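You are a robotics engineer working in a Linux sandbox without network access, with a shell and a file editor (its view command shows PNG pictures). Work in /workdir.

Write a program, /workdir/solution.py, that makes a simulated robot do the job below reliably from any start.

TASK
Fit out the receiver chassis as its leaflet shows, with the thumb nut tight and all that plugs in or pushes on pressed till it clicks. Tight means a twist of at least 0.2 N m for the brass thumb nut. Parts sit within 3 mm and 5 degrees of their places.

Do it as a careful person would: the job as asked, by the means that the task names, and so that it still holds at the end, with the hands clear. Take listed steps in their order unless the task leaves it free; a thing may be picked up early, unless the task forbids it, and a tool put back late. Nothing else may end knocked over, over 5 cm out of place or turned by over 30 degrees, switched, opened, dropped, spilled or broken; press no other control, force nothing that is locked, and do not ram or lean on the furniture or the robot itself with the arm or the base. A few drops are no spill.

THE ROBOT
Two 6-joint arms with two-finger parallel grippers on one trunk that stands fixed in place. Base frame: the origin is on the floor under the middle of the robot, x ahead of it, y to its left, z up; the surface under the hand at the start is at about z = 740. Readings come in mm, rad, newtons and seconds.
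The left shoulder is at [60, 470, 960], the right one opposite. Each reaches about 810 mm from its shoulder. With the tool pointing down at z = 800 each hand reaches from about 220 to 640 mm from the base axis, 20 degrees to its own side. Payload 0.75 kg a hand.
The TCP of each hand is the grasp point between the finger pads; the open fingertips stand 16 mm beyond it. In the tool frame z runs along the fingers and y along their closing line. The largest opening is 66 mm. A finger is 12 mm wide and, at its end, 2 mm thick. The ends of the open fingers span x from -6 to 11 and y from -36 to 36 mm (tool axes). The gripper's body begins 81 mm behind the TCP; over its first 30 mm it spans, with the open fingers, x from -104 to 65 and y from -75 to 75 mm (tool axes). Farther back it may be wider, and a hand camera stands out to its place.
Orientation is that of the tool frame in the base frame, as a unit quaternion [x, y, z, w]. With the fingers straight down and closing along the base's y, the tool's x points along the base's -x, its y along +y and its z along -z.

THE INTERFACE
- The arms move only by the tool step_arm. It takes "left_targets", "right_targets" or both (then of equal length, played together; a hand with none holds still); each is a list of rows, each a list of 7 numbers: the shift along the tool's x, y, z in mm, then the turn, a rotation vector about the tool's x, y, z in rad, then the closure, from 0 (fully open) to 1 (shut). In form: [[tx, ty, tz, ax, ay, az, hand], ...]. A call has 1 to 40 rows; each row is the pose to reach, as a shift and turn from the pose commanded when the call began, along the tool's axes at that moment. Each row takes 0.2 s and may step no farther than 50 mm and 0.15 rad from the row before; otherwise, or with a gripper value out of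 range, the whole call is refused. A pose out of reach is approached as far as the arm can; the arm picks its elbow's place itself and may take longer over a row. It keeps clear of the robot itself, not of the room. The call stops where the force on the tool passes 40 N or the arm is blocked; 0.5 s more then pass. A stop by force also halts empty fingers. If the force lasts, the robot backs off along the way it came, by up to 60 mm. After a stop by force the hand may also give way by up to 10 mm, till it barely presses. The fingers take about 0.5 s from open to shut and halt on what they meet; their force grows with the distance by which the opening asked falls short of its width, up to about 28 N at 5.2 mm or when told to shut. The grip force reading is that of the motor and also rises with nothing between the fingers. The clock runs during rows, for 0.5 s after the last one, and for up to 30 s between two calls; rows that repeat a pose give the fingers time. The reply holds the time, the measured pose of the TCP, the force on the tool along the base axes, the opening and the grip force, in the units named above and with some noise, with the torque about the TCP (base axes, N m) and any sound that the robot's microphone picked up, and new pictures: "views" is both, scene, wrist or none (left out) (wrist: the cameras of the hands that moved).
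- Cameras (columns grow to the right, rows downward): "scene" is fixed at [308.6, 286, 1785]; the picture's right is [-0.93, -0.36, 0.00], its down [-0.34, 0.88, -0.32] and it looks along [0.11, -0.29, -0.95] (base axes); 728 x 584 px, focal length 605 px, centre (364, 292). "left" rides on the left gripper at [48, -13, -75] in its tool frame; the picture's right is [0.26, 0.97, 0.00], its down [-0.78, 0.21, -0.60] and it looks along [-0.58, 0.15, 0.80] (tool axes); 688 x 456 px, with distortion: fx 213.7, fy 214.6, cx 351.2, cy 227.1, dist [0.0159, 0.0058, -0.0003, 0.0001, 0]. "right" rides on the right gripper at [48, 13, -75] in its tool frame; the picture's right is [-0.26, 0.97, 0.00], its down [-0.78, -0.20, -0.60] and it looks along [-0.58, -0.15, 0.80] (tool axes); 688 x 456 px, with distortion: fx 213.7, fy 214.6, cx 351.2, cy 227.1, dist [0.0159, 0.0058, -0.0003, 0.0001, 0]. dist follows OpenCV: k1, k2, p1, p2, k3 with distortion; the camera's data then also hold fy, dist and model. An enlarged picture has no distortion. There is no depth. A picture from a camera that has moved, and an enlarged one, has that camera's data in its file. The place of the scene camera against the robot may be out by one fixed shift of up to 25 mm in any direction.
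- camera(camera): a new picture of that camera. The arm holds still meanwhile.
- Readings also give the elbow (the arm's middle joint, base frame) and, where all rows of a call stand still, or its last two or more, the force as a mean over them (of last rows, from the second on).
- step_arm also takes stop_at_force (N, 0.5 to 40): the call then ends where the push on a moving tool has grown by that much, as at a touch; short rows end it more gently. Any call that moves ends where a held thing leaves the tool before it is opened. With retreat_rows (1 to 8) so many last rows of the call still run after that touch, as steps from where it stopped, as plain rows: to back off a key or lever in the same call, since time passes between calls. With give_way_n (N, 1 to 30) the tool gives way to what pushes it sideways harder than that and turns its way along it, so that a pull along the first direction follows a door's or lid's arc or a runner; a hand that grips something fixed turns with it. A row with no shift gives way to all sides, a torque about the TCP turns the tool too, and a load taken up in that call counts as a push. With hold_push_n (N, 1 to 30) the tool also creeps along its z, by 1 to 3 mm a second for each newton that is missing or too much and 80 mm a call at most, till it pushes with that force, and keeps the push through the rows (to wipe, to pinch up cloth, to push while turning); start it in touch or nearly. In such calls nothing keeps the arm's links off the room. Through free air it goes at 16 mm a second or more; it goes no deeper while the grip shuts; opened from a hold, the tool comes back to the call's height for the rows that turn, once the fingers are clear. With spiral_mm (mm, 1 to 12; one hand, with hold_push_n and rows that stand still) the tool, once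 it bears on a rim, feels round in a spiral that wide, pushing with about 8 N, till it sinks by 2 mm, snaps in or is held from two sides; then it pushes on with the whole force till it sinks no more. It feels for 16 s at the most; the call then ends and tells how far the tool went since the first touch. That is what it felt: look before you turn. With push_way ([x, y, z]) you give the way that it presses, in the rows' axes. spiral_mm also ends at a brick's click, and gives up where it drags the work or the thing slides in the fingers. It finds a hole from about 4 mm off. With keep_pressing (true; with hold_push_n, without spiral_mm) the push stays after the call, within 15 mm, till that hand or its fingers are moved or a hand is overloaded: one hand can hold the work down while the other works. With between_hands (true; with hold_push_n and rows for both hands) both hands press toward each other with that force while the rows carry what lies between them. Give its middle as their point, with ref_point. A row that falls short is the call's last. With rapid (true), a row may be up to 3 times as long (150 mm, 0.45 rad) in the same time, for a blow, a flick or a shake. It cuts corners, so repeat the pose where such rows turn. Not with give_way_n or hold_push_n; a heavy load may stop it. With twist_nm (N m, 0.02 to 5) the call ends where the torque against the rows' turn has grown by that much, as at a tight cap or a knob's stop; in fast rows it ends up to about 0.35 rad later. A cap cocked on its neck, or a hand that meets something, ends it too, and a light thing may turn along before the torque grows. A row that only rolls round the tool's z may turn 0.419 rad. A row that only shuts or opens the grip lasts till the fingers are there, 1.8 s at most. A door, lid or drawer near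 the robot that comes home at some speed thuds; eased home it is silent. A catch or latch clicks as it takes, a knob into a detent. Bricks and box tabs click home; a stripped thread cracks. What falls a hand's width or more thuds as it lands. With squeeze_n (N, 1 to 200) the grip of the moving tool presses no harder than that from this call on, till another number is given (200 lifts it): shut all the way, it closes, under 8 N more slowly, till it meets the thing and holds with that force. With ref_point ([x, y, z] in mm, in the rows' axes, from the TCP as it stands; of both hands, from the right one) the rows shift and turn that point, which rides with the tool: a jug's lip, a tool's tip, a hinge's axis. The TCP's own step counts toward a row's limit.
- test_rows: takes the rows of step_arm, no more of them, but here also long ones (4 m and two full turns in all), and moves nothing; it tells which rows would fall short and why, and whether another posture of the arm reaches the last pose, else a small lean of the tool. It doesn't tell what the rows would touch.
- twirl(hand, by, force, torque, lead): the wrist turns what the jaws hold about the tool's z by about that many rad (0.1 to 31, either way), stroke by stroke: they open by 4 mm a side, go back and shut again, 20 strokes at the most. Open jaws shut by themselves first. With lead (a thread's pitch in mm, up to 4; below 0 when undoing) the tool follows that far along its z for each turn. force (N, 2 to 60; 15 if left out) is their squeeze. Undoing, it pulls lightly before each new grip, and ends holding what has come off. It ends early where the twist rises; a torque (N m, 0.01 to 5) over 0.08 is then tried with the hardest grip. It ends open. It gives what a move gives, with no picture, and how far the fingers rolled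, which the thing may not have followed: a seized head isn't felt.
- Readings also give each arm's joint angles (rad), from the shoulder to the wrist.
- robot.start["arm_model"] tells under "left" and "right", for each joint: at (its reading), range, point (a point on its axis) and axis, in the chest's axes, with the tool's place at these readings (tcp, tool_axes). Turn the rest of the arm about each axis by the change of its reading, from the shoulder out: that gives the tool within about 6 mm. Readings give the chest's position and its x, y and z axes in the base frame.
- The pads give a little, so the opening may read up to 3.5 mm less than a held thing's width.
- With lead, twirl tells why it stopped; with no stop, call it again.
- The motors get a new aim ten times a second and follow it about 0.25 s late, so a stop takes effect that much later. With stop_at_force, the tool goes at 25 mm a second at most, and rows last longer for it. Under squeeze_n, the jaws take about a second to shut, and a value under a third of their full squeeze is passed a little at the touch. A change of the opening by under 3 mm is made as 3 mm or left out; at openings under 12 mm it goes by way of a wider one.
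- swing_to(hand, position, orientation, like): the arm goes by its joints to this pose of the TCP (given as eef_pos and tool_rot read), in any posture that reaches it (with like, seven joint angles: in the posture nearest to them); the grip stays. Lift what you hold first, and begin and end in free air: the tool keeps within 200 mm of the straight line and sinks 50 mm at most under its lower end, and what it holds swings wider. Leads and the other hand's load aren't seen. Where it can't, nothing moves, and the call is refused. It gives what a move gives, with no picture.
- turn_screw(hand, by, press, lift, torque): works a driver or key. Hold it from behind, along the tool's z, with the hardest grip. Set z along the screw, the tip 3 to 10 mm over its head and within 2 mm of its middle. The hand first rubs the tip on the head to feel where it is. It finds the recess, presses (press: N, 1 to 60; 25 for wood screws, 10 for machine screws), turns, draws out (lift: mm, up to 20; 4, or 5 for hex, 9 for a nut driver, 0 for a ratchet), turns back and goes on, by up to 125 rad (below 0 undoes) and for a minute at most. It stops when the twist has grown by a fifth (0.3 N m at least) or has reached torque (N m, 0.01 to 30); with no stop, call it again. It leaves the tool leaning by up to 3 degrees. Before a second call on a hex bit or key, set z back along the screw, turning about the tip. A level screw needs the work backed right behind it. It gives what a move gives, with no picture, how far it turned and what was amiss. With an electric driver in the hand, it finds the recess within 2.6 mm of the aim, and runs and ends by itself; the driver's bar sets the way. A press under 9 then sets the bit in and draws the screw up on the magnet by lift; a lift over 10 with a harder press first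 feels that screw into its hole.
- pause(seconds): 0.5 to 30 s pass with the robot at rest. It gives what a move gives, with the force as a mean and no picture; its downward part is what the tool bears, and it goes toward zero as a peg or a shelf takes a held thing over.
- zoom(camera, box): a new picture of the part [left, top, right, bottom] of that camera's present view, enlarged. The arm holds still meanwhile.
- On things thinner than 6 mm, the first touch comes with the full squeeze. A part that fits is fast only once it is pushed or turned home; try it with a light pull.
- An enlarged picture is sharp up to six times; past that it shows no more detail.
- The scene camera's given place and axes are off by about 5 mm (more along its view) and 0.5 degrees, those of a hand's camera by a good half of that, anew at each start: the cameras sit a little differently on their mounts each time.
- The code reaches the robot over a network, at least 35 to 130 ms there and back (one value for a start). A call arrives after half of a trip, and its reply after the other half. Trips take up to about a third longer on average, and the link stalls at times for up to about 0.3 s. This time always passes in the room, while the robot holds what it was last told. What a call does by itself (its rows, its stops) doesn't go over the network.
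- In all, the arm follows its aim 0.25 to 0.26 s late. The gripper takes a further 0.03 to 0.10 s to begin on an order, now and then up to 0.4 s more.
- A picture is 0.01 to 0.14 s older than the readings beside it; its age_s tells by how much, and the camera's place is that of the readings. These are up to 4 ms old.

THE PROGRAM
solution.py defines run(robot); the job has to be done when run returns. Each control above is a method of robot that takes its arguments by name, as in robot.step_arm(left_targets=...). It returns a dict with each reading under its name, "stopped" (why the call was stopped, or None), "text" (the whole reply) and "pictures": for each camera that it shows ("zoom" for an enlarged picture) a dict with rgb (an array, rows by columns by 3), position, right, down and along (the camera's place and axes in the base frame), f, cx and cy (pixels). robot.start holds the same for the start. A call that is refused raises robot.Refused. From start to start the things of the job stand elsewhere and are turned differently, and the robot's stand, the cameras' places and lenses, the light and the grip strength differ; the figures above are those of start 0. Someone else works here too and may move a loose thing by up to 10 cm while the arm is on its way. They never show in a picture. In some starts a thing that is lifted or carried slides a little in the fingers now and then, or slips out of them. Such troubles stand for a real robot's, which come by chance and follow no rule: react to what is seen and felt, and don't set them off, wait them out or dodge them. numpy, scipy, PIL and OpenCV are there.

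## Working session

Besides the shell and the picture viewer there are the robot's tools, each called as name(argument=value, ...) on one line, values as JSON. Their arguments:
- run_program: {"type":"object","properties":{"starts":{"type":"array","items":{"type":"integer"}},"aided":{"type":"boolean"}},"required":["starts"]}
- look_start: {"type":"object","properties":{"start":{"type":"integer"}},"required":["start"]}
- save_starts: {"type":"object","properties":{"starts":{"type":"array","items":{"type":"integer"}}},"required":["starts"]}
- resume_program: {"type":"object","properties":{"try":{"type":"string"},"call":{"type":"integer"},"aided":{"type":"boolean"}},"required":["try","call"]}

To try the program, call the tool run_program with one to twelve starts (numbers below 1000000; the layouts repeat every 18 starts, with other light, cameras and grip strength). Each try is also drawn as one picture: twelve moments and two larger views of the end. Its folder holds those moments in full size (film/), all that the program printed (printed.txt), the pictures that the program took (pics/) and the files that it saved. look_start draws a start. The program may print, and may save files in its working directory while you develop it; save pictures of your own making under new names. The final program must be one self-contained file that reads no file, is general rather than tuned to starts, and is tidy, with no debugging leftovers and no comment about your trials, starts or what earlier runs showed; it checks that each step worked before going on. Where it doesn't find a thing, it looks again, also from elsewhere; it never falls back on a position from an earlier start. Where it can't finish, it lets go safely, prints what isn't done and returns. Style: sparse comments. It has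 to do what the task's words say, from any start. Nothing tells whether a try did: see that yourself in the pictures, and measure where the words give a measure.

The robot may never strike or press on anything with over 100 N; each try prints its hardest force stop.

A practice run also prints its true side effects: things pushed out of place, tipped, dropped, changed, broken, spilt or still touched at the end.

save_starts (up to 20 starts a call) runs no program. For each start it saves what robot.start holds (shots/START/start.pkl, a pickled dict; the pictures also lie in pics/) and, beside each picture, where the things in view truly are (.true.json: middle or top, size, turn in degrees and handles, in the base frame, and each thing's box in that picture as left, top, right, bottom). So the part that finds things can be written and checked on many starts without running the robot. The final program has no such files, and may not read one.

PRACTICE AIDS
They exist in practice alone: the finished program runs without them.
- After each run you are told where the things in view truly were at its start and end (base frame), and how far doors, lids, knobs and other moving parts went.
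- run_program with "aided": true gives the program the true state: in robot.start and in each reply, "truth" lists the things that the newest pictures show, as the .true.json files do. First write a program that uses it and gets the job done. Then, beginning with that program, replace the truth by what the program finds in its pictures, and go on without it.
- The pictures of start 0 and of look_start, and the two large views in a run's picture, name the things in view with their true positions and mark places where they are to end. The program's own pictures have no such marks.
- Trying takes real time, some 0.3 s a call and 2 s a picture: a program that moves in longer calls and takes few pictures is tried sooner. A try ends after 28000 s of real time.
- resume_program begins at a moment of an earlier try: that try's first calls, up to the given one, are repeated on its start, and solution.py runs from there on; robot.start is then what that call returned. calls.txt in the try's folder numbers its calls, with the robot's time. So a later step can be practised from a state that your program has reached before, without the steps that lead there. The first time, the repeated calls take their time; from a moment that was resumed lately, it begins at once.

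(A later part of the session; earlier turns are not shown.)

run_program(starts=[63,64,65,66,67,68,69,70,71,72,73,74])

```text
start 63: the program ran to its end; ended at 1691 s after 770 calls; force stops 0; side effects: none; picture: runs/041_start63/film.png
truly, at the start (base frame, mm): ring transformer middle [352.0, 176.0, 754.0], turned -99.0 degrees; clamping plate middle [348.0, 310.0, 746.0], turned -60.0 degrees; brass thumb nut middle [438.0, 230.0, 747.0], turned -68.0 degrees; small black knob middle [320.0, -126.0, 749.0], turned -82.0 degrees; small black knob middle [465.0, -269.0, 749.0], turned -90.0 degrees; brown tuning knob middle [377.0, -192.0, 749.0], turned -97.0 degrees; cream voltage plug middle [492.0, 315.0, 758.0], turned -67.0 degrees; red coil middle [499.0, -177.0, 769.0], turned -51.0 degrees; yellow coil middle [596.0, -277.0, 769.0], turned -4.0 degrees; green coil middle [515.0, -243.0, 769.0], turned 32.0 degrees; copper coil can middle [578.0, -192.0, 775.0], turned 58.0 degrees; copper coil can middle [572.0, 298.0, 775.0], turned 105.0 degrees; big blue capacitor middle [584.0, 239.0, 778.0], turned 130.0 degrees; short clear tube middle [699.0, 136.0, 778.0], turned 146.0 degrees; short clear tube middle [649.0, -272.0, 778.0], turned -147.0 degrees; silver screening can middle [689.0, -201.0, 781.0], turned -85.0 degrees
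truly, at the end (base frame, mm): ring transformer middle [603.0, 136.0, 801.0], turned -127.0 degrees; clamping plate middle [602.0, 136.0, 821.0], turned -26.0 degrees; brass thumb nut middle [602.0, 136.0, 835.0], turned -3.0 degrees; small black knob middle [477.0, 1.0, 799.0], turned -64.0 degrees; small black knob middle [477.0, -51.0, 799.0], turned -32.0 degrees; brown tuning knob middle [477.0, -105.0, 799.0], turned -59.0 degrees; cream voltage plug middle [606.0, 70.0, 806.0], turned -23.0 degrees; red coil middle [478.0, 155.0, 817.0], turned -2.0 degrees; yellow coil middle [478.0, 107.0, 817.0], turned 82.0 degrees; green coil middle [478.0, 59.0, 817.0], turned 26.0 degrees; copper coil can middle [543.0, -56.0, 823.0], turned 71.0 degrees; copper coil can middle [542.0, 48.0, 823.0], turned 81.0 degrees; big blue capacitor middle [607.0, -46.0, 826.0], turned 161.0 degrees; short clear tube middle [543.0, -4.0, 826.0], turned 120.0 degrees; short clear tube middle [543.0, -108.0, 826.0], turned 165.0 degrees; silver screening can middle [543.0, -4.0, 828.0], turned -42.0 degrees
short tube: the arm was stopped in row 5 (right hand): the held thing left the tool; the commanded pose is now the measured one

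start 64: the program ran to its end; ended at 1639 s after 776 calls; force stops 0; side effects: none; picture: runs/041_start64/film.png
truly, at the start (base frame, mm): ring transformer middle [358.0, 142.0, 754.0], turned -68.0 degrees; clamping plate middle [361.0, 324.0, 746.0], turned -76.0 degrees; brass thumb nut middle [439.0, 262.0, 747.0], turned -90.0 degrees; small black knob middle [396.0, -48.0, 749.0], turned -96.0 degrees; small black knob middle [329.0, -170.0, 749.0], turned -99.0 degrees; brown tuning knob middle [424.0, -290.0, 749.0], turned -115.0 degrees; cream voltage plug middle [429.0, 306.0, 758.0], turned -84.0 degrees; red coil middle [513.0, -181.0, 769.0], turned -59.0 degrees; yellow coil middle [575.0, -255.0, 769.0], turned -10.0 degrees; green coil middle [517.0, -307.0, 769.0], turned 34.0 degrees; copper coil can middle [578.0, -192.0, 775.0], turned 58.0 degrees; copper coil can middle [582.0, 336.0, 775.0], turned 88.0 degrees; big blue capacitor middle [566.0, 235.0, 778.0], turned 141.0 degrees; short clear tube middle [680.0, 218.0, 778.0], turned 169.0 degrees; short clear tube middle [651.0, -273.0, 778.0], turned -137.0 degrees; silver screening can middle [690.0, -110.0, 781.0], turned -93.0 degrees
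truly, at the end (base frame, mm): ring transformer middle [604.0, 136.0, 801.0], turned -93.0 degrees; clamping plate middle [603.0, 136.0, 821.0], turned -13.0 degrees; brass thumb nut middle [603.0, 136.0, 835.0], turned -13.0 degrees; small black knob middle [477.0, 2.0, 799.0], turned -88.0 degrees; small black knob middle [478.0, -50.0, 799.0], turned -87.0 degrees; brown tuning knob middle [478.0, -104.0, 799.0], turned -100.0 degrees; cream voltage plug middle [607.0, 70.0, 806.0], turned -35.0 degrees; red coil middle [479.0, 156.0, 817.0], turned 6.0 degrees; yellow coil middle [479.0, 108.0, 817.0], turned 12.0 degrees; green coil middle [479.0, 60.0, 817.0], turned 107.0 degrees; copper coil can middle [544.0, -56.0, 823.0], turned 72.0 degrees; copper coil can middle [543.0, 48.0, 823.0], turned 64.0 degrees; big blue capacitor middle [608.0, -46.0, 826.0], turned 133.0 degrees; short clear tube middle [543.0, -4.0, 826.0], turned 136.0 degrees; short clear tube middle [544.0, -108.0, 826.0], turned -121.0 degrees; silver screening can middle [543.0, -4.0, 828.0], turned -54.0 degrees
plate: the plate isn't where it was

start 65: the program ran to its end; ended at 1559 s after 765 calls; force stops 0; side effects: none; picture: runs/041_start65/film.png
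truly, at the start (base frame, mm): ring transformer middle [348.0, 211.0, 754.0], turned -113.0 degrees; clamping plate middle [459.0, 229.0, 746.0], turned -71.0 degrees; brass thumb nut middle [516.0, 238.0, 747.0], turned -90.0 degrees; small black knob middle [338.0, -154.0, 749.0], turned -59.0 degrees; small black knob middle [354.0, -229.0, 749.0], turned -103.0 degrees; brown tuning knob middle [460.0, -284.0, 749.0], turned -90.0 degrees; cream voltage plug middle [451.0, 304.0, 758.0], turned -97.0 degrees; red coil middle [508.0, -177.0, 769.0], turned -55.0 degrees; yellow coil middle [583.0, -257.0, 769.0], turned -16.0 degrees; green coil middle [522.0, -282.0, 769.0], turned 38.0 degrees; copper coil can middle [575.0, -198.0, 775.0], turned 56.0 degrees; copper coil can middle [521.0, 354.0, 775.0], turned 104.0 degrees; big blue capacitor middle [569.0, 224.0, 778.0], turned 129.0 degrees; short clear tube middle [685.0, 193.0, 778.0], turned 158.0 degrees; short clear tube middle [638.0, -254.0, 778.0], turned -164.0 degrees; silver screening can middle [696.0, -104.0, 781.0], turned -94.0 degrees
truly, at the end (base frame, mm): ring transformer middle [602.0, 135.0, 801.0], turned -54.0 degrees; clamping plate middle [601.0, 135.0, 821.0], turned -33.0 degrees; brass thumb nut middle [602.0, 136.0, 835.0], turned -55.0 degrees; small black knob middle [477.0, 1.0, 799.0], turned -42.0 degrees; small black knob middle [477.0, -51.0, 799.0], turned -59.0 degrees; brown tuning knob middle [477.0, -105.0, 799.0], turned -72.0 degrees; cream voltage plug middle [606.0, 70.0, 806.0], turned -52.0 degrees; red coil middle [478.0, 155.0, 817.0], turned -9.0 degrees; yellow coil middle [478.0, 107.0, 817.0], turned 5.0 degrees; green coil middle [478.0,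 59.0, 817.0], turned 99.0 degrees; copper coil can middle [543.0, -57.0, 823.0], turned 76.0 degrees; copper coil can middle [542.0, 47.0, 823.0], turned 48.0 degrees; big blue capacitor middle [607.0, -46.0, 826.0], turned 131.0 degrees; short clear tube middle [543.0, -5.0, 826.0], turned 129.0 degrees; short clear tube middle [543.0, -109.0, 826.0], turned -149.0 degrees; silver screening can middle [543.0, -5.0, 828.0], turned -58.0 degrees

start 66: the program ran to its end; ended at 1597 s after 796 calls; force stops 0; side effects: none; picture: runs/041_start66/film.png
truly, at the start (base frame, mm): ring transformer middle [342.0, 122.0, 754.0], turned -76.0 degrees; clamping plate middle [400.0, 338.0, 746.0], turned -96.0 degrees; brass thumb nut middle [467.0, 224.0, 747.0], turned -77.0 degrees; small black knob middle [361.0, -175.0, 749.0], turned -80.0 degrees; small black knob middle [426.0, -175.0, 749.0], turned -91.0 degrees; brown tuning knob middle [321.0, -232.0, 749.0], turned -98.0 degrees; cream voltage plug middle [563.0, 346.0, 758.0], turned -67.0 degrees; red coil middle [503.0, -185.0, 769.0], turned -47.0 degrees; yellow coil middle [580.0, -269.0, 769.0], turned -8.0 degrees; green coil middle [487.0, -297.0, 769.0], turned 12.0 degrees; copper coil can middle [579.0, -196.0, 775.0], turned 53.0 degrees; copper coil can middle [586.0, 291.0, 775.0], turned 86.0 degrees; big blue capacitor middle [571.0, 226.0, 778.0], turned 137.0 degrees; short clear tube middle [642.0, 257.0, 778.0], turned 137.0 degrees; short clear tube middle [630.0, -305.0, 778.0], turned -170.0 degrees; silver screening can middle [704.0, -178.0, 781.0], turned -88.0 degrees
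truly, at the end (base frame, mm): ring transformer middle [601.0, 136.0, 801.0], turned -87.0 degrees; clamping plate middle [601.0, 136.0, 821.0], turned -137.0 degrees; brass thumb nut middle [601.0, 136.0, 835.0], turned -18.0 degrees; small black knob middle [476.0, -51.0, 799.0], turned -38.0 degrees; small black knob middle [476.0, 1.0, 799.0], turned -121.0 degrees; brown tuning knob middle [477.0, -105.0, 799.0], turned -129.0 degrees; cream voltage plug middle [606.0, 70.0, 806.0], turned -80.0 degrees; red coil middle [477.0, 155.0, 817.0], turned -1.0 degrees; yellow coil middle [477.0, 107.0, 817.0], turned 74.0 degrees; green coil middle [478.0, 59.0, 817.0], turned 12.0 degrees; copper coil can middle [543.0, -57.0, 823.0], turned 65.0 degrees; copper coil can middle [542.0, 47.0, 823.0], turned 54.0 degrees; big blue capacitor middle [606.0, -46.0, 826.0], turned 129.0 degrees; short clear tube middle [542.0, -5.0, 826.0], turned 103.0 degrees; short clear tube middle [543.0, -109.0, 826.0], turned -149.0 degrees; silver screening can middle [542.0, -5.0, 828.0], turned -27.0 degrees

start 67: the program ran to its end; ended at 1617 s after 779 calls; force stops 0; side effects: none; picture: runs/041_start67/film.png
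truly, at the start (base frame, mm): ring transformer middle [400.0, 225.0, 754.0], turned -91.0 degrees; clamping plate middle [385.0, 331.0, 746.0], turned -105.0 degrees; brass thumb nut middle [527.0, 254.0, 747.0], turned -88.0 degrees; small black knob middle [406.0, -95.0, 749.0], turned -111.0 degrees; small black knob middle [408.0, -143.0, 749.0], turned -99.0 degrees; brown tuning knob middle [362.0, -275.0, 749.0], turned -73.0 degrees; cream voltage plug middle [464.0, 259.0, 758.0], turned -108.0 degrees; red coil middle [516.0, -194.0, 769.0], turned -59.0 degrees; yellow coil middle [578.0, -257.0, 769.0], turned -16.0 degrees; green coil middle [390.0, -201.0, 769.0], turned 48.0 degrees; copper coil can middle [579.0, -180.0, 775.0], turned 59.0 degrees; copper coil can middle [543.0, 352.0, 775.0], turned 87.0 degrees; big blue capacitor middle [579.0, 242.0, 778.0], turned 132.0 degrees; short clear tube middle [660.0, 248.0, 778.0], turned 140.0 degrees; short clear tube middle [636.0, -239.0, 778.0], turned -162.0 degrees; silver screening can middle [697.0, -188.0, 781.0], turned -94.0 degrees
truly, at the end (base frame, mm): ring transformer middle [604.0, 135.0, 801.0], turned -130.0 degrees; clamping plate middle [604.0, 136.0, 821.0], turned -141.0 degrees; brass thumb nut middle [603.0, 135.0, 835.0], turned -96.0 degrees; small black knob middle [477.0, 1.0, 799.0], turned -112.0 degrees; small black knob middle [477.0, -51.0, 799.0], turned -108.0 degrees; brown tuning knob middle [477.0, -105.0, 799.0], turned -37.0 degrees; cream voltage plug middle [607.0, 69.0, 806.0], turned -58.0 degrees; red coil middle [479.0, 155.0, 817.0], turned -10.0 degrees; yellow coil middle [479.0, 107.0, 817.0], turned 64.0 degrees; green coil middle [479.0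, 59.0, 817.0], turned 20.0 degrees; copper coil can middle [543.0, -57.0, 823.0], turned 70.0 degrees; copper coil can middle [543.0, 47.0, 823.0], turned 32.0 degrees; big blue capacitor middle [607.0, -47.0, 826.0], turned 157.0 degrees; short clear tube middle [543.0, -5.0, 826.0], turned 107.0 degrees; short clear tube middle [543.0, -109.0, 826.0], turned -147.0 degrees; silver screening can middle [543.0, -5.0, 828.0], turned -53.0 degrees

start 68: the program ran to its end; ended at 1767 s after 860 calls; force stops 0; side effects: none; picture: runs/041_start68/film.png
truly, at the start (base frame, mm): ring transformer middle [324.0, 203.0, 754.0], turned -67.0 degrees; clamping plate middle [386.0, 295.0, 746.0], turned -96.0 degrees; brass thumb nut middle [510.0, 221.0, 747.0], turned -86.0 degrees; small black knob middle [458.0, -181.0, 749.0], turned -94.0 degrees; small black knob middle [478.0, -247.0, 749.0], turned -85.0 degrees; brown tuning knob middle [327.0, -229.0, 749.0], turned -83.0 degrees; cream voltage plug middle [531.0, 341.0, 758.0], turned -99.0 degrees; red coil middle [507.0, -199.0, 769.0], turned -75.0 degrees; yellow coil middle [590.0, -296.0, 769.0], turned -47.0 degrees; green coil middle [395.0, -158.0, 769.0], turned 26.0 degrees; copper coil can middle [580.0, -186.0, 775.0], turned 66.0 degrees; copper coil can middle [459.0, 252.0, 775.0], turned 78.0 degrees; big blue capacitor middle [568.0, 241.0, 778.0], turned 127.0 degrees; short clear tube middle [696.0, 156.0, 778.0], turned 156.0 degrees; short clear tube middle [647.0, -282.0, 778.0], turned -164.0 degrees; silver screening can middle [708.0, -172.0, 781.0], turned -82.0 degrees
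truly, at the end (base frame, mm): ring transformer middle [601.0, 137.0, 801.0], turned -4.0 degrees; clamping plate middle [601.0, 137.0, 821.0], turned -65.0 degrees; brass thumb nut middle [600.0, 137.0, 835.0], turned -45.0 degrees; small black knob middle [476.0, 1.0, 799.0], turned -131.0 degrees; small black knob middle [476.0, -51.0, 799.0], turned -67.0 degrees; brown tuning knob middle [477.0, -105.0, 799.0], turned -114.0 degrees; cream voltage plug middle [605.0, 71.0, 806.0], turned -141.0 degrees; red coil middle [476.0, 155.0, 817.0], turned -26.0 degrees; yellow coil middle [477.0, 107.0, 817.0], turned 39.0 degrees; green coil middle [477.0, 59.0, 817.0], turned 76.0 degrees; copper coil can middle [543.0, -56.0, 823.0], turned 77.0 degrees; copper coil can middle [541.0, 48.0, 823.0], turned 30.0 degrees; big blue capacitor middle [606.0, -45.0, 826.0], turned 148.0 degrees; short clear tube middle [542.0, -4.0, 826.0], turned 118.0 degrees; short clear tube middle [543.0, -108.0, 826.0], turned -146.0 degrees; silver screening can middle [542.0, -4.0, 828.0], turned -51.0 degrees
nut: the arm was stopped in row 5 (left hand): the held thing left the tool; the commanded pose is now the measured one
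red coil: the red coil isn't where it was

start 69: the program ran to its end; ended at 1739 s after 860 calls; force stops 0; side effects: none; picture: runs/041_start69/film.png
truly, at the start (base frame, mm): ring transformer middle [355.0, 117.0, 754.0], turned -89.0 degrees; clamping plate middle [415.0, 306.0, 746.0], turned -103.0 degrees; brass thumb nut middle [461.0, 237.0, 747.0], turned -124.0 degrees; small black knob middle [406.0, -73.0, 749.0], turned -91.0 degrees; small black knob middle [329.0, -177.0, 749.0], turned -61.0 degrees; brown tuning knob middle [394.0, -298.0, 749.0], turned -85.0 degrees; cream voltage plug middle [521.0, 302.0, 758.0], turned -113.0 degrees; red coil middle [389.0, -150.0, 769.0], turned -71.0 degrees; yellow coil middle [570.0, -272.0, 769.0], turned 13.0 degrees; green coil middle [503.0, -210.0, 769.0], turned 5.0 degrees; copper coil can middle [578.0, -192.0, 775.0], turned 58.0 degrees; copper coil can middle [582.0, 339.0, 775.0], turned 111.0 degrees; big blue capacitor middle [581.0, 224.0, 778.0], turned 130.0 degrees; short clear tube middle [579.0, 280.0, 778.0], turned 169.0 degrees; short clear tube middle [655.0, -239.0, 778.0], turned -161.0 degrees; silver screening can middle [681.0, -153.0, 781.0], turned -102.0 degrees
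truly, at the end (base frame, mm): ring transformer middle [601.0, 136.0, 801.0], turned -16.0 degrees; clamping plate middle [600.0, 137.0, 821.0], turned -61.0 degrees; brass thumb nut middle [600.0, 136.0, 835.0], turned -79.0 degrees; small black knob middle [476.0, 1.0, 799.0], turned -92.0 degrees; small black knob middle [476.0, -51.0, 799.0], turned -54.0 degrees; brown tuning knob middle [477.0, -105.0, 799.0], turned -63.0 degrees; cream voltage plug middle [605.0, 70.0, 806.0], turned -139.0 degrees; red coil middle [476.0, 155.0, 817.0], turned -78.0 degrees; yellow coil middle [477.0, 107.0, 817.0], turned 95.0 degrees; green coil middle [477.0, 59.0, 817.0], turned 57.0 degrees; copper coil can middle [542.0, -57.0, 823.0], turned 80.0 degrees; copper coil can middle [541.0, 47.0, 823.0], turned 85.0 degrees; big blue capacitor middle [606.0, -46.0, 826.0], turned 172.0 degrees; short clear tube middle [542.0, -5.0, 826.0], turned 166.0 degrees; short clear tube middle [543.0, -109.0, 826.0], turned -134.0 degrees; silver screening can middle [542.0, -5.0, 828.0], turned -65.0 degrees
transformer: the arm was stopped in row 5 (left hand): the held thing left the tool; the commanded pose is now the measured one
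brown knob: the brown knob isn't where it was

start 70: the program ran to its end; ended at 1561 s after 741 calls; force stops 0; side effects: none; picture: runs/041_start70/film.png
truly, at the start (base frame, mm): ring transformer middle [349.0, 227.0, 754.0], turned -78.0 degrees; clamping plate middle [414.0, 337.0, 746.0], turned -82.0 degrees; brass thumb nut middle [420.0, 213.0, 747.0], turned -86.0 degrees; small black knob middle [349.0, -125.0, 749.0], turned -125.0 degrees; small black knob middle [454.0, -222.0, 749.0], turned -98.0 degrees; brown tuning knob middle [434.0, -281.0, 749.0], turned -93.0 degrees; cream voltage plug middle [471.0, 231.0, 758.0], turned -80.0 degrees; red coil middle [396.0, -193.0, 769.0], turned -27.0 degrees; yellow coil middle [585.0, -295.0, 769.0], turned 2.0 degrees; green coil middle [519.0, -245.0, 769.0], turned 26.0 degrees; copper coil can middle [576.0, -180.0, 775.0], turned 59.0 degrees; copper coil can middle [575.0, 297.0, 775.0], turned 104.0 degrees; big blue capacitor middle [587.0, 235.0, 778.0], turned 135.0 degrees; short clear tube middle [655.0, 223.0, 778.0], turned 171.0 degrees; short clear tube middle [647.0, -198.0, 778.0], turned 175.0 degrees; silver screening can middle [707.0, -184.0, 781.0], turned -87.0 degrees
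truly, at the end (base frame, mm): ring transformer middle [604.0, 134.0, 801.0], turned -21.0 degrees; clamping plate middle [604.0, 135.0, 821.0], turned -136.0 degrees; brass thumb nut middle [604.0, 134.0, 835.0], turned -126.0 degrees; small black knob middle [477.0, 1.0, 799.0], turned -109.0 degrees; small black knob middle [477.0, -51.0, 799.0], turned -125.0 degrees; brown tuning knob middle [477.0, -105.0, 799.0], turned -77.0 degrees; cream voltage plug middle [608.0, 68.0, 806.0], turned -27.0 degrees; red coil middle [480.0, 155.0, 817.0], turned -31.0 degrees; yellow coil middle [480.0, 107.0, 817.0], turned 88.0 degrees; green coil middle [480.0, 59.0, 817.0], turned 20.0 degrees; copper coil can middle [543.0, -57.0, 823.0], turned 71.0 degrees; copper coil can middle [544.0, 47.0, 823.0], turned 82.0 degrees; big blue capacitor middle [607.0, -48.0, 826.0], turned 178.0 degrees; short clear tube middle [543.0, -5.0, 826.0], turned 141.0 degrees; short clear tube middle [543.0, -109.0, 826.0], turned -173.0 degrees; silver screening can middle [543.0, -5.0, 828.0], turned -33.0 degrees
voltage plug: the voltage plug isn't where it was

start 71: the program ran to its end; ended at 1616 s after 793 calls; force stops 0; side effects: none; picture: runs/041_start71/film.png
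truly, at the start (base frame, mm): ring transformer middle [323.0, 139.0, 754.0], turned -73.0 degrees; clamping plate middle [405.0, 333.0, 746.0], turned -106.0 degrees; brass thumb nut middle [512.0, 258.0, 747.0], turned -83.0 degrees; small black knob middle [318.0, -110.0, 749.0], turned -75.0 degrees; small black knob middle [457.0, -287.0, 749.0], turned -103.0 degrees; brown tuning knob middle [520.0, -191.0, 749.0], turned -98.0 degrees; cream voltage plug middle [484.0, 322.0, 758.0], turned -54.0 degrees; red coil middle [399.0, -113.0, 769.0], turned -39.0 degrees; yellow coil middle [582.0, -262.0, 769.0], turned -24.0 degrees; green coil middle [507.0, -300.0, 769.0], turned 15.0 degrees; copper coil can middle [581.0, -177.0, 775.0], turned 60.0 degrees; copper coil can middle [453.0, 231.0, 775.0], turned 56.0 degrees; big blue capacitor middle [572.0, 245.0, 778.0], turned 136.0 degrees; short clear tube middle [663.0, 253.0, 778.0], turned -170.0 degrees; short clear tube middle [638.0, -262.0, 778.0], turned -161.0 degrees; silver screening can middle [708.0, -158.0, 781.0], turned -97.0 degrees
truly, at the end (base frame, mm): ring transformer middle [603.0, 135.0, 801.0], turned -5.0 degrees; clamping plate middle [602.0, 135.0, 821.0], turned -156.0 degrees; brass thumb nut middle [602.0, 135.0, 835.0], turned -16.0 degrees; small black knob middle [477.0, 1.0, 799.0], turned -58.0 degrees; small black knob middle [477.0, -51.0, 799.0], turned -41.0 degrees; brown tuning knob middle [477.0, -105.0, 799.0], turned -90.0 degrees; cream voltage plug middle [606.0, 69.0, 806.0], turned -80.0 degrees; red coil middle [478.0, 155.0, 817.0], turned -38.0 degrees; yellow coil middle [478.0, 107.0, 817.0], turned 65.0 degrees; green coil middle [479.0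, 59.0, 817.0], turned 86.0 degrees; copper coil can middle [543.0, -57.0, 823.0], turned 74.0 degrees; copper coil can middle [543.0, 47.0, 823.0], turned 7.0 degrees; big blue capacitor middle [607.0, -47.0, 826.0], turned 157.0 degrees; short clear tube middle [543.0, -5.0, 826.0], turned 155.0 degrees; short clear tube middle [543.0, -109.0, 826.0], turned -145.0 degrees; silver screening can middle [543.0, -5.0, 828.0], turned -52.0 degrees
yellow coil: the yellow coil isn't where it was

start 72: the program ran to its end; ended at 1603 s after 771 calls; force stops 0; side effects: none; picture: runs/041_start72/film.png
truly, at the start (base frame, mm): ring transformer middle [380.0, 247.0, 754.0], turned -77.0 degrees; clamping plate middle [360.0, 328.0, 746.0], turned -119.0 degrees; brass thumb nut middle [405.0, 131.0, 747.0], turned -73.0 degrees; small black knob middle [395.0, -87.0, 749.0], turned -129.0 degrees; small black knob middle [368.0, -219.0, 749.0], turned -116.0 degrees; brown tuning knob middle [398.0, -280.0, 749.0], turned -107.0 degrees; cream voltage plug middle [450.0, 277.0, 758.0], turned -56.0 degrees; red coil middle [518.0, -191.0, 769.0], turned -52.0 degrees; yellow coil middle [577.0, -275.0, 769.0], turned -33.0 degrees; green coil middle [496.0, -270.0, 769.0], turned 38.0 degrees; copper coil can middle [577.0, -201.0, 775.0], turned 66.0 degrees; copper coil can middle [586.0, 350.0, 775.0], turned 85.0 degrees; big blue capacitor middle [577.0, 241.0, 778.0], turned 127.0 degrees; short clear tube middle [642.0, 248.0, 778.0], turned 169.0 degrees; short clear tube middle [644.0, -218.0, 778.0], turned -155.0 degrees; silver screening can middle [704.0, -206.0, 781.0], turned -94.0 degrees
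truly, at the end (base frame, mm): ring transformer middle [602.0, 136.0, 801.0], turned -23.0 degrees; clamping plate middle [602.0, 136.0, 821.0], turned -144.0 degrees; brass thumb nut middle [602.0, 136.0, 835.0], turned -87.0 degrees; small black knob middle [477.0, 1.0, 799.0], turned -116.0 degrees; small black knob middle [477.0, -51.0, 799.0], turned -149.0 degrees; brown tuning knob middle [477.0, -105.0, 799.0], turned -96.0 degrees; cream voltage plug middle [606.0, 70.0, 806.0], turned -5.0 degrees; red coil middle [478.0, 155.0, 817.0], turned -5.0 degrees; yellow coil middle [478.0, 107.0, 817.0], turned 51.0 degrees; green coil middle [478.0, 59.0, 817.0], turned 105.0 degrees; copper coil can middle [543.0, -56.0, 823.0], turned 80.0 degrees; copper coil can middle [542.0, 48.0, 823.0], turned 58.0 degrees; big blue capacitor middle [607.0, -46.0, 826.0], turned 117.0 degrees; short clear tube middle [543.0, -4.0, 826.0], turned 146.0 degrees; short clear tube middle [543.0, -108.0, 826.0], turned -139.0 degrees; silver screening can middle [543.0, -4.0, 828.0], turned -50.0 degrees
nut: the nut isn't where it was

start 73: the program ran to its end; ended at 1608 s after 773 calls; force stops 0; side effects: none; picture: runs/041_start73/film.png
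truly, at the start (base frame, mm): ring transformer middle [395.0, 244.0, 754.0], turned -64.0 degrees; clamping plate middle [386.0, 346.0, 746.0], turned -72.0 degrees; brass thumb nut middle [467.0, 226.0, 747.0], turned -104.0 degrees; small black knob middle [314.0, -53.0, 749.0], turned -127.0 degrees; small black knob middle [502.0, -245.0, 749.0], turned -77.0 degrees; brown tuning knob middle [358.0, -212.0, 749.0], turned -77.0 degrees; cream voltage plug middle [496.0, 349.0, 758.0], turned -101.0 degrees; red coil middle [506.0, -179.0, 769.0], turned -52.0 degrees; yellow coil middle [575.0, -244.0, 769.0], turned -16.0 degrees; green coil middle [391.0, -153.0, 769.0], turned 47.0 degrees; copper coil can middle [576.0, -179.0, 775.0], turned 55.0 degrees; copper coil can middle [562.0, 310.0, 775.0], turned 92.0 degrees; big blue capacitor middle [578.0, 238.0, 778.0], turned 132.0 degrees; short clear tube middle [671.0, 271.0, 778.0], turned 146.0 degrees; short clear tube middle [635.0, -294.0, 778.0], turned -179.0 degrees; silver screening can middle [692.0, -111.0, 781.0], turned -66.0 degrees
truly, at the end (base frame, mm): ring transformer middle [604.0, 135.0, 801.0], turned -19.0 degrees; clamping plate middle [603.0, 135.0, 821.0], turned -112.0 degrees; brass thumb nut middle [604.0, 135.0, 835.0], turned -46.0 degrees; small black knob middle [477.0, 1.0, 799.0], turned -119.0 degrees; small black knob middle [477.0, -51.0, 799.0], turned -57.0 degrees; brown tuning knob middle [477.0, -105.0, 799.0], turned -106.0 degrees; cream voltage plug middle [607.0, 69.0, 806.0], turned -130.0 degrees; red coil middle [480.0, 155.0, 817.0], turned -8.0 degrees; yellow coil middle [479.0, 107.0, 817.0], turned 64.0 degrees; green coil middle [479.0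, 59.0, 817.0], turned 22.0 degrees; copper coil can middle [543.0, -57.0, 823.0], turned 66.0 degrees; copper coil can middle [543.0, 47.0, 823.0], turned 69.0 degrees; big blue capacitor middle [607.0, -47.0, 826.0], turned 103.0 degrees; short clear tube middle [543.0, -5.0, 826.0], turned 109.0 degrees; short clear tube middle [543.0, -109.0, 826.0], turned -159.0 degrees; silver screening can middle [543.0, -5.0, 828.0], turned -30.0 degrees

start 74: the program ran to its end; ended at 1643 s after 807 calls; force stops 0; side effects: none; picture: runs/041_start74/film.png
truly, at the start (base frame, mm): ring transformer middle [379.0, 222.0, 754.0], turned -90.0 degrees; clamping plate middle [390.0, 339.0, 746.0], turned -98.0 degrees; brass thumb nut middle [473.0, 234.0, 747.0], turned -116.0 degrees; small black knob middle [327.0, -84.0, 749.0], turned -126.0 degrees; small black knob middle [431.0, -214.0, 749.0], turned -107.0 degrees; brown tuning knob middle [363.0, -271.0, 749.0], turned -125.0 degrees; cream voltage plug middle [487.0, 315.0, 758.0], turned -108.0 degrees; red coil middle [501.0, -194.0, 769.0], turned -60.0 degrees; yellow coil middle [622.0, -298.0, 769.0], turned -39.0 degrees; green coil middle [531.0, -268.0, 769.0], turned 24.0 degrees; copper coil can middle [581.0, -190.0, 775.0], turned 62.0 degrees; copper coil can middle [584.0, 313.0, 775.0], turned 87.0 degrees; big blue capacitor middle [584.0, 224.0, 778.0], turned 133.0 degrees; short clear tube middle [643.0, 264.0, 778.0], turned 173.0 degrees; short clear tube middle [641.0, -227.0, 778.0], turned 175.0 degrees; silver screening can middle [695.0, -204.0, 781.0], turned -92.0 degrees
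truly, at the end (base frame, mm): ring transformer middle [604.0, 135.0, 801.0], turned -115.0 degrees; clamping plate middle [603.0, 135.0, 821.0], turned -138.0 degrees; brass thumb nut middle [603.0, 135.0, 835.0], turned -54.0 degrees; small black knob middle [477.0, 1.0, 799.0], turned -110.0 degrees; small black knob middle [477.0, -51.0, 799.0], turned -58.0 degrees; brown tuning knob middle [477.0, -105.0, 799.0], turned -65.0 degrees; cream voltage plug middle [607.0, 69.0, 806.0], turned -65.0 degrees; red coil middle [479.0, 155.0, 817.0], turned 6.0 degrees; yellow coil middle [479.0, 107.0, 817.0], turned 48.0 degrees; green coil middle [479.0, 59.0, 817.0], turned 83.0 degrees; copper coil can middle [543.0, -57.0, 823.0], turned 77.0 degrees; copper coil can middle [543.0, 47.0, 823.0], turned 92.0 degrees; big blue capacitor middle [607.0, -47.0, 826.0], turned 154.0 degrees; short clear tube middle [543.0, -5.0, 826.0], turned 149.0 degrees; short clear tube middle [543.0, -109.0, 826.0], turned -170.0 degrees; silver screening can middle [543.0, -5.0, 828.0], turned -48.0 degrees
```

```bash
cd /workdir; cmp solution.py dev/final_041.py && echo same; cat runs/041_*/printed.txt | sort | uniq -c | cut -c1-110; ls runs/041_start63/film runs/041_start63; python3 - <<'E'
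import glob,cv2,numpy as np
ims=[]
for d in sorted(glob.glob('/workdir/runs/041_start*')):
    f=sorted(glob.glob(d+'/film/*.png'))[-1]; im=cv2.imread(f)
    hsv=cv2.cvtColor(im,cv2.COLOR_BGR2HSV)
    g=(hsv[...,0]>45)&(hsv[...,0]<80)&(hsv[...,1]>90)&(hsv[...,2]>50); g[:,:150]=0; g[:120]=0
    n,l,s,c=cv2.connectedComponentsWithStats(g.astype(np.uint8)); k=1+s[1:,4].argmax(); x,y=c[k].astype(int)
    P=cv2.copyMakeBorder(im,200,200,200,200,cv2.BORDER_CONSTANT)
    t=cv2.resize(P[y+200-125:y+200+75,x+200-90:x+200+160],None,fx=2,fy=2,interpolation=cv2.INTER_CUBIC)
    cv2.putText(t,d[-2:],(5,25),0,.8,(0,255,0),2); ims.append(t)
cv2.imwrite('/workdir/pics/m.png',np.vstack([np.hstack(ims[i:i+4]) for i in (0,4,8)]))
E
```

```text
same
      1 brown knob: the brown knob isn't where it was
      1 nut: the arm was stopped in row 5 (left hand): the held thing left the tool; the commanded pose is now
      1 nut: the nut isn't where it was
      1 plate: the plate isn't where it was
      1 red coil: the red coil isn't where it was
      1 short tube: the arm was stopped in row 5 (right hand): the held thing left the tool; the commanded pos
      1 transformer: the arm was stopped in row 5 (left hand): the held thing left the tool; the commanded pos
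      1 voltage plug: the voltage plug isn't where it was
      1 yellow coil: the yellow coil isn't where it was
runs/041_start63:
calls.txt
film
film.png
pics
printed.txt
solution.py

runs/041_start63/film:
00_0s.png
01_57s.png
02_128s.png
03_188s.png
04_274s.png
05_435s.png
06_614s.png
07_937s.png
08_1094s.png
09_1220s.png
10_1505s.png
11_1691s.png
```

View /workdir/pics/m.png

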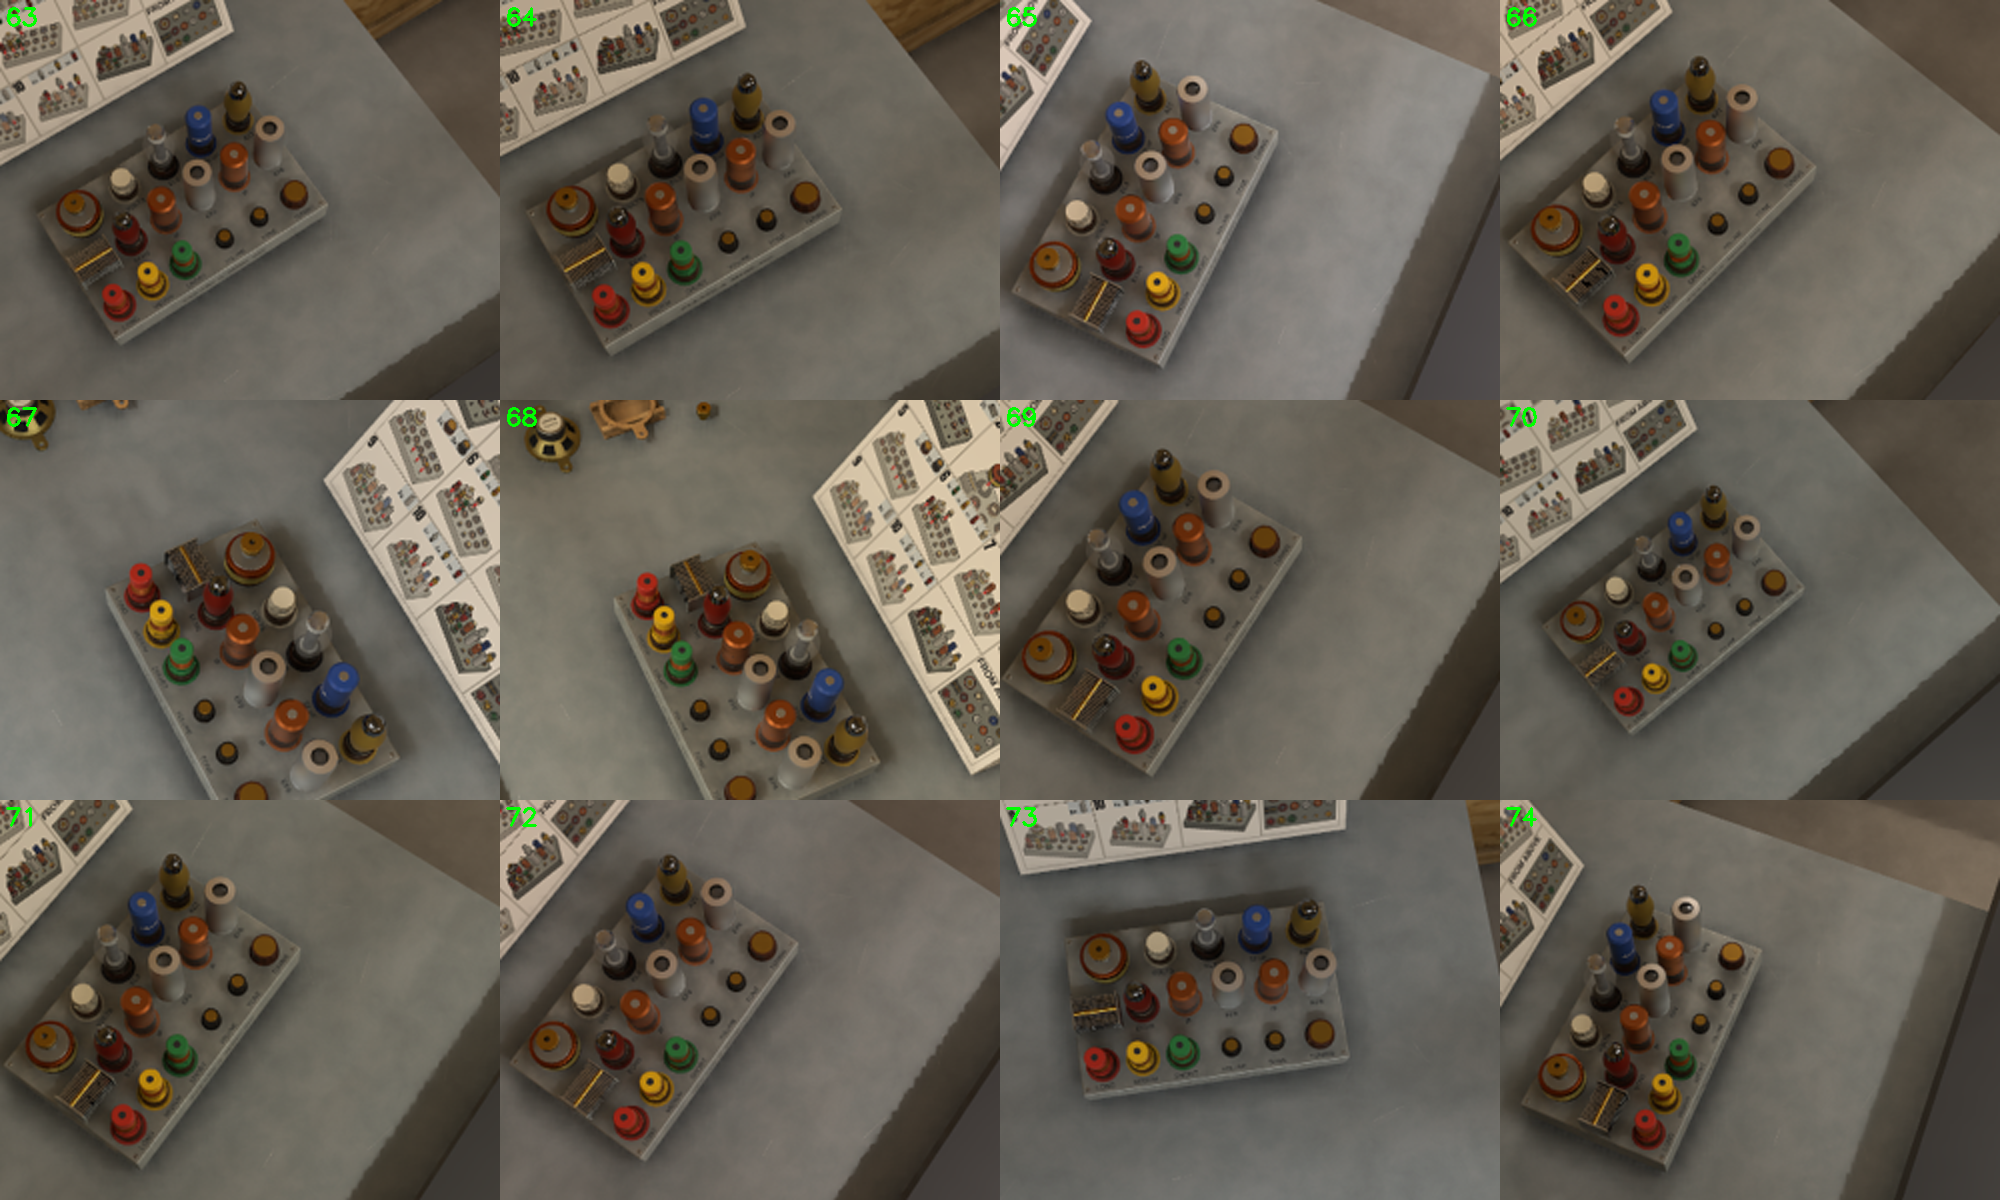

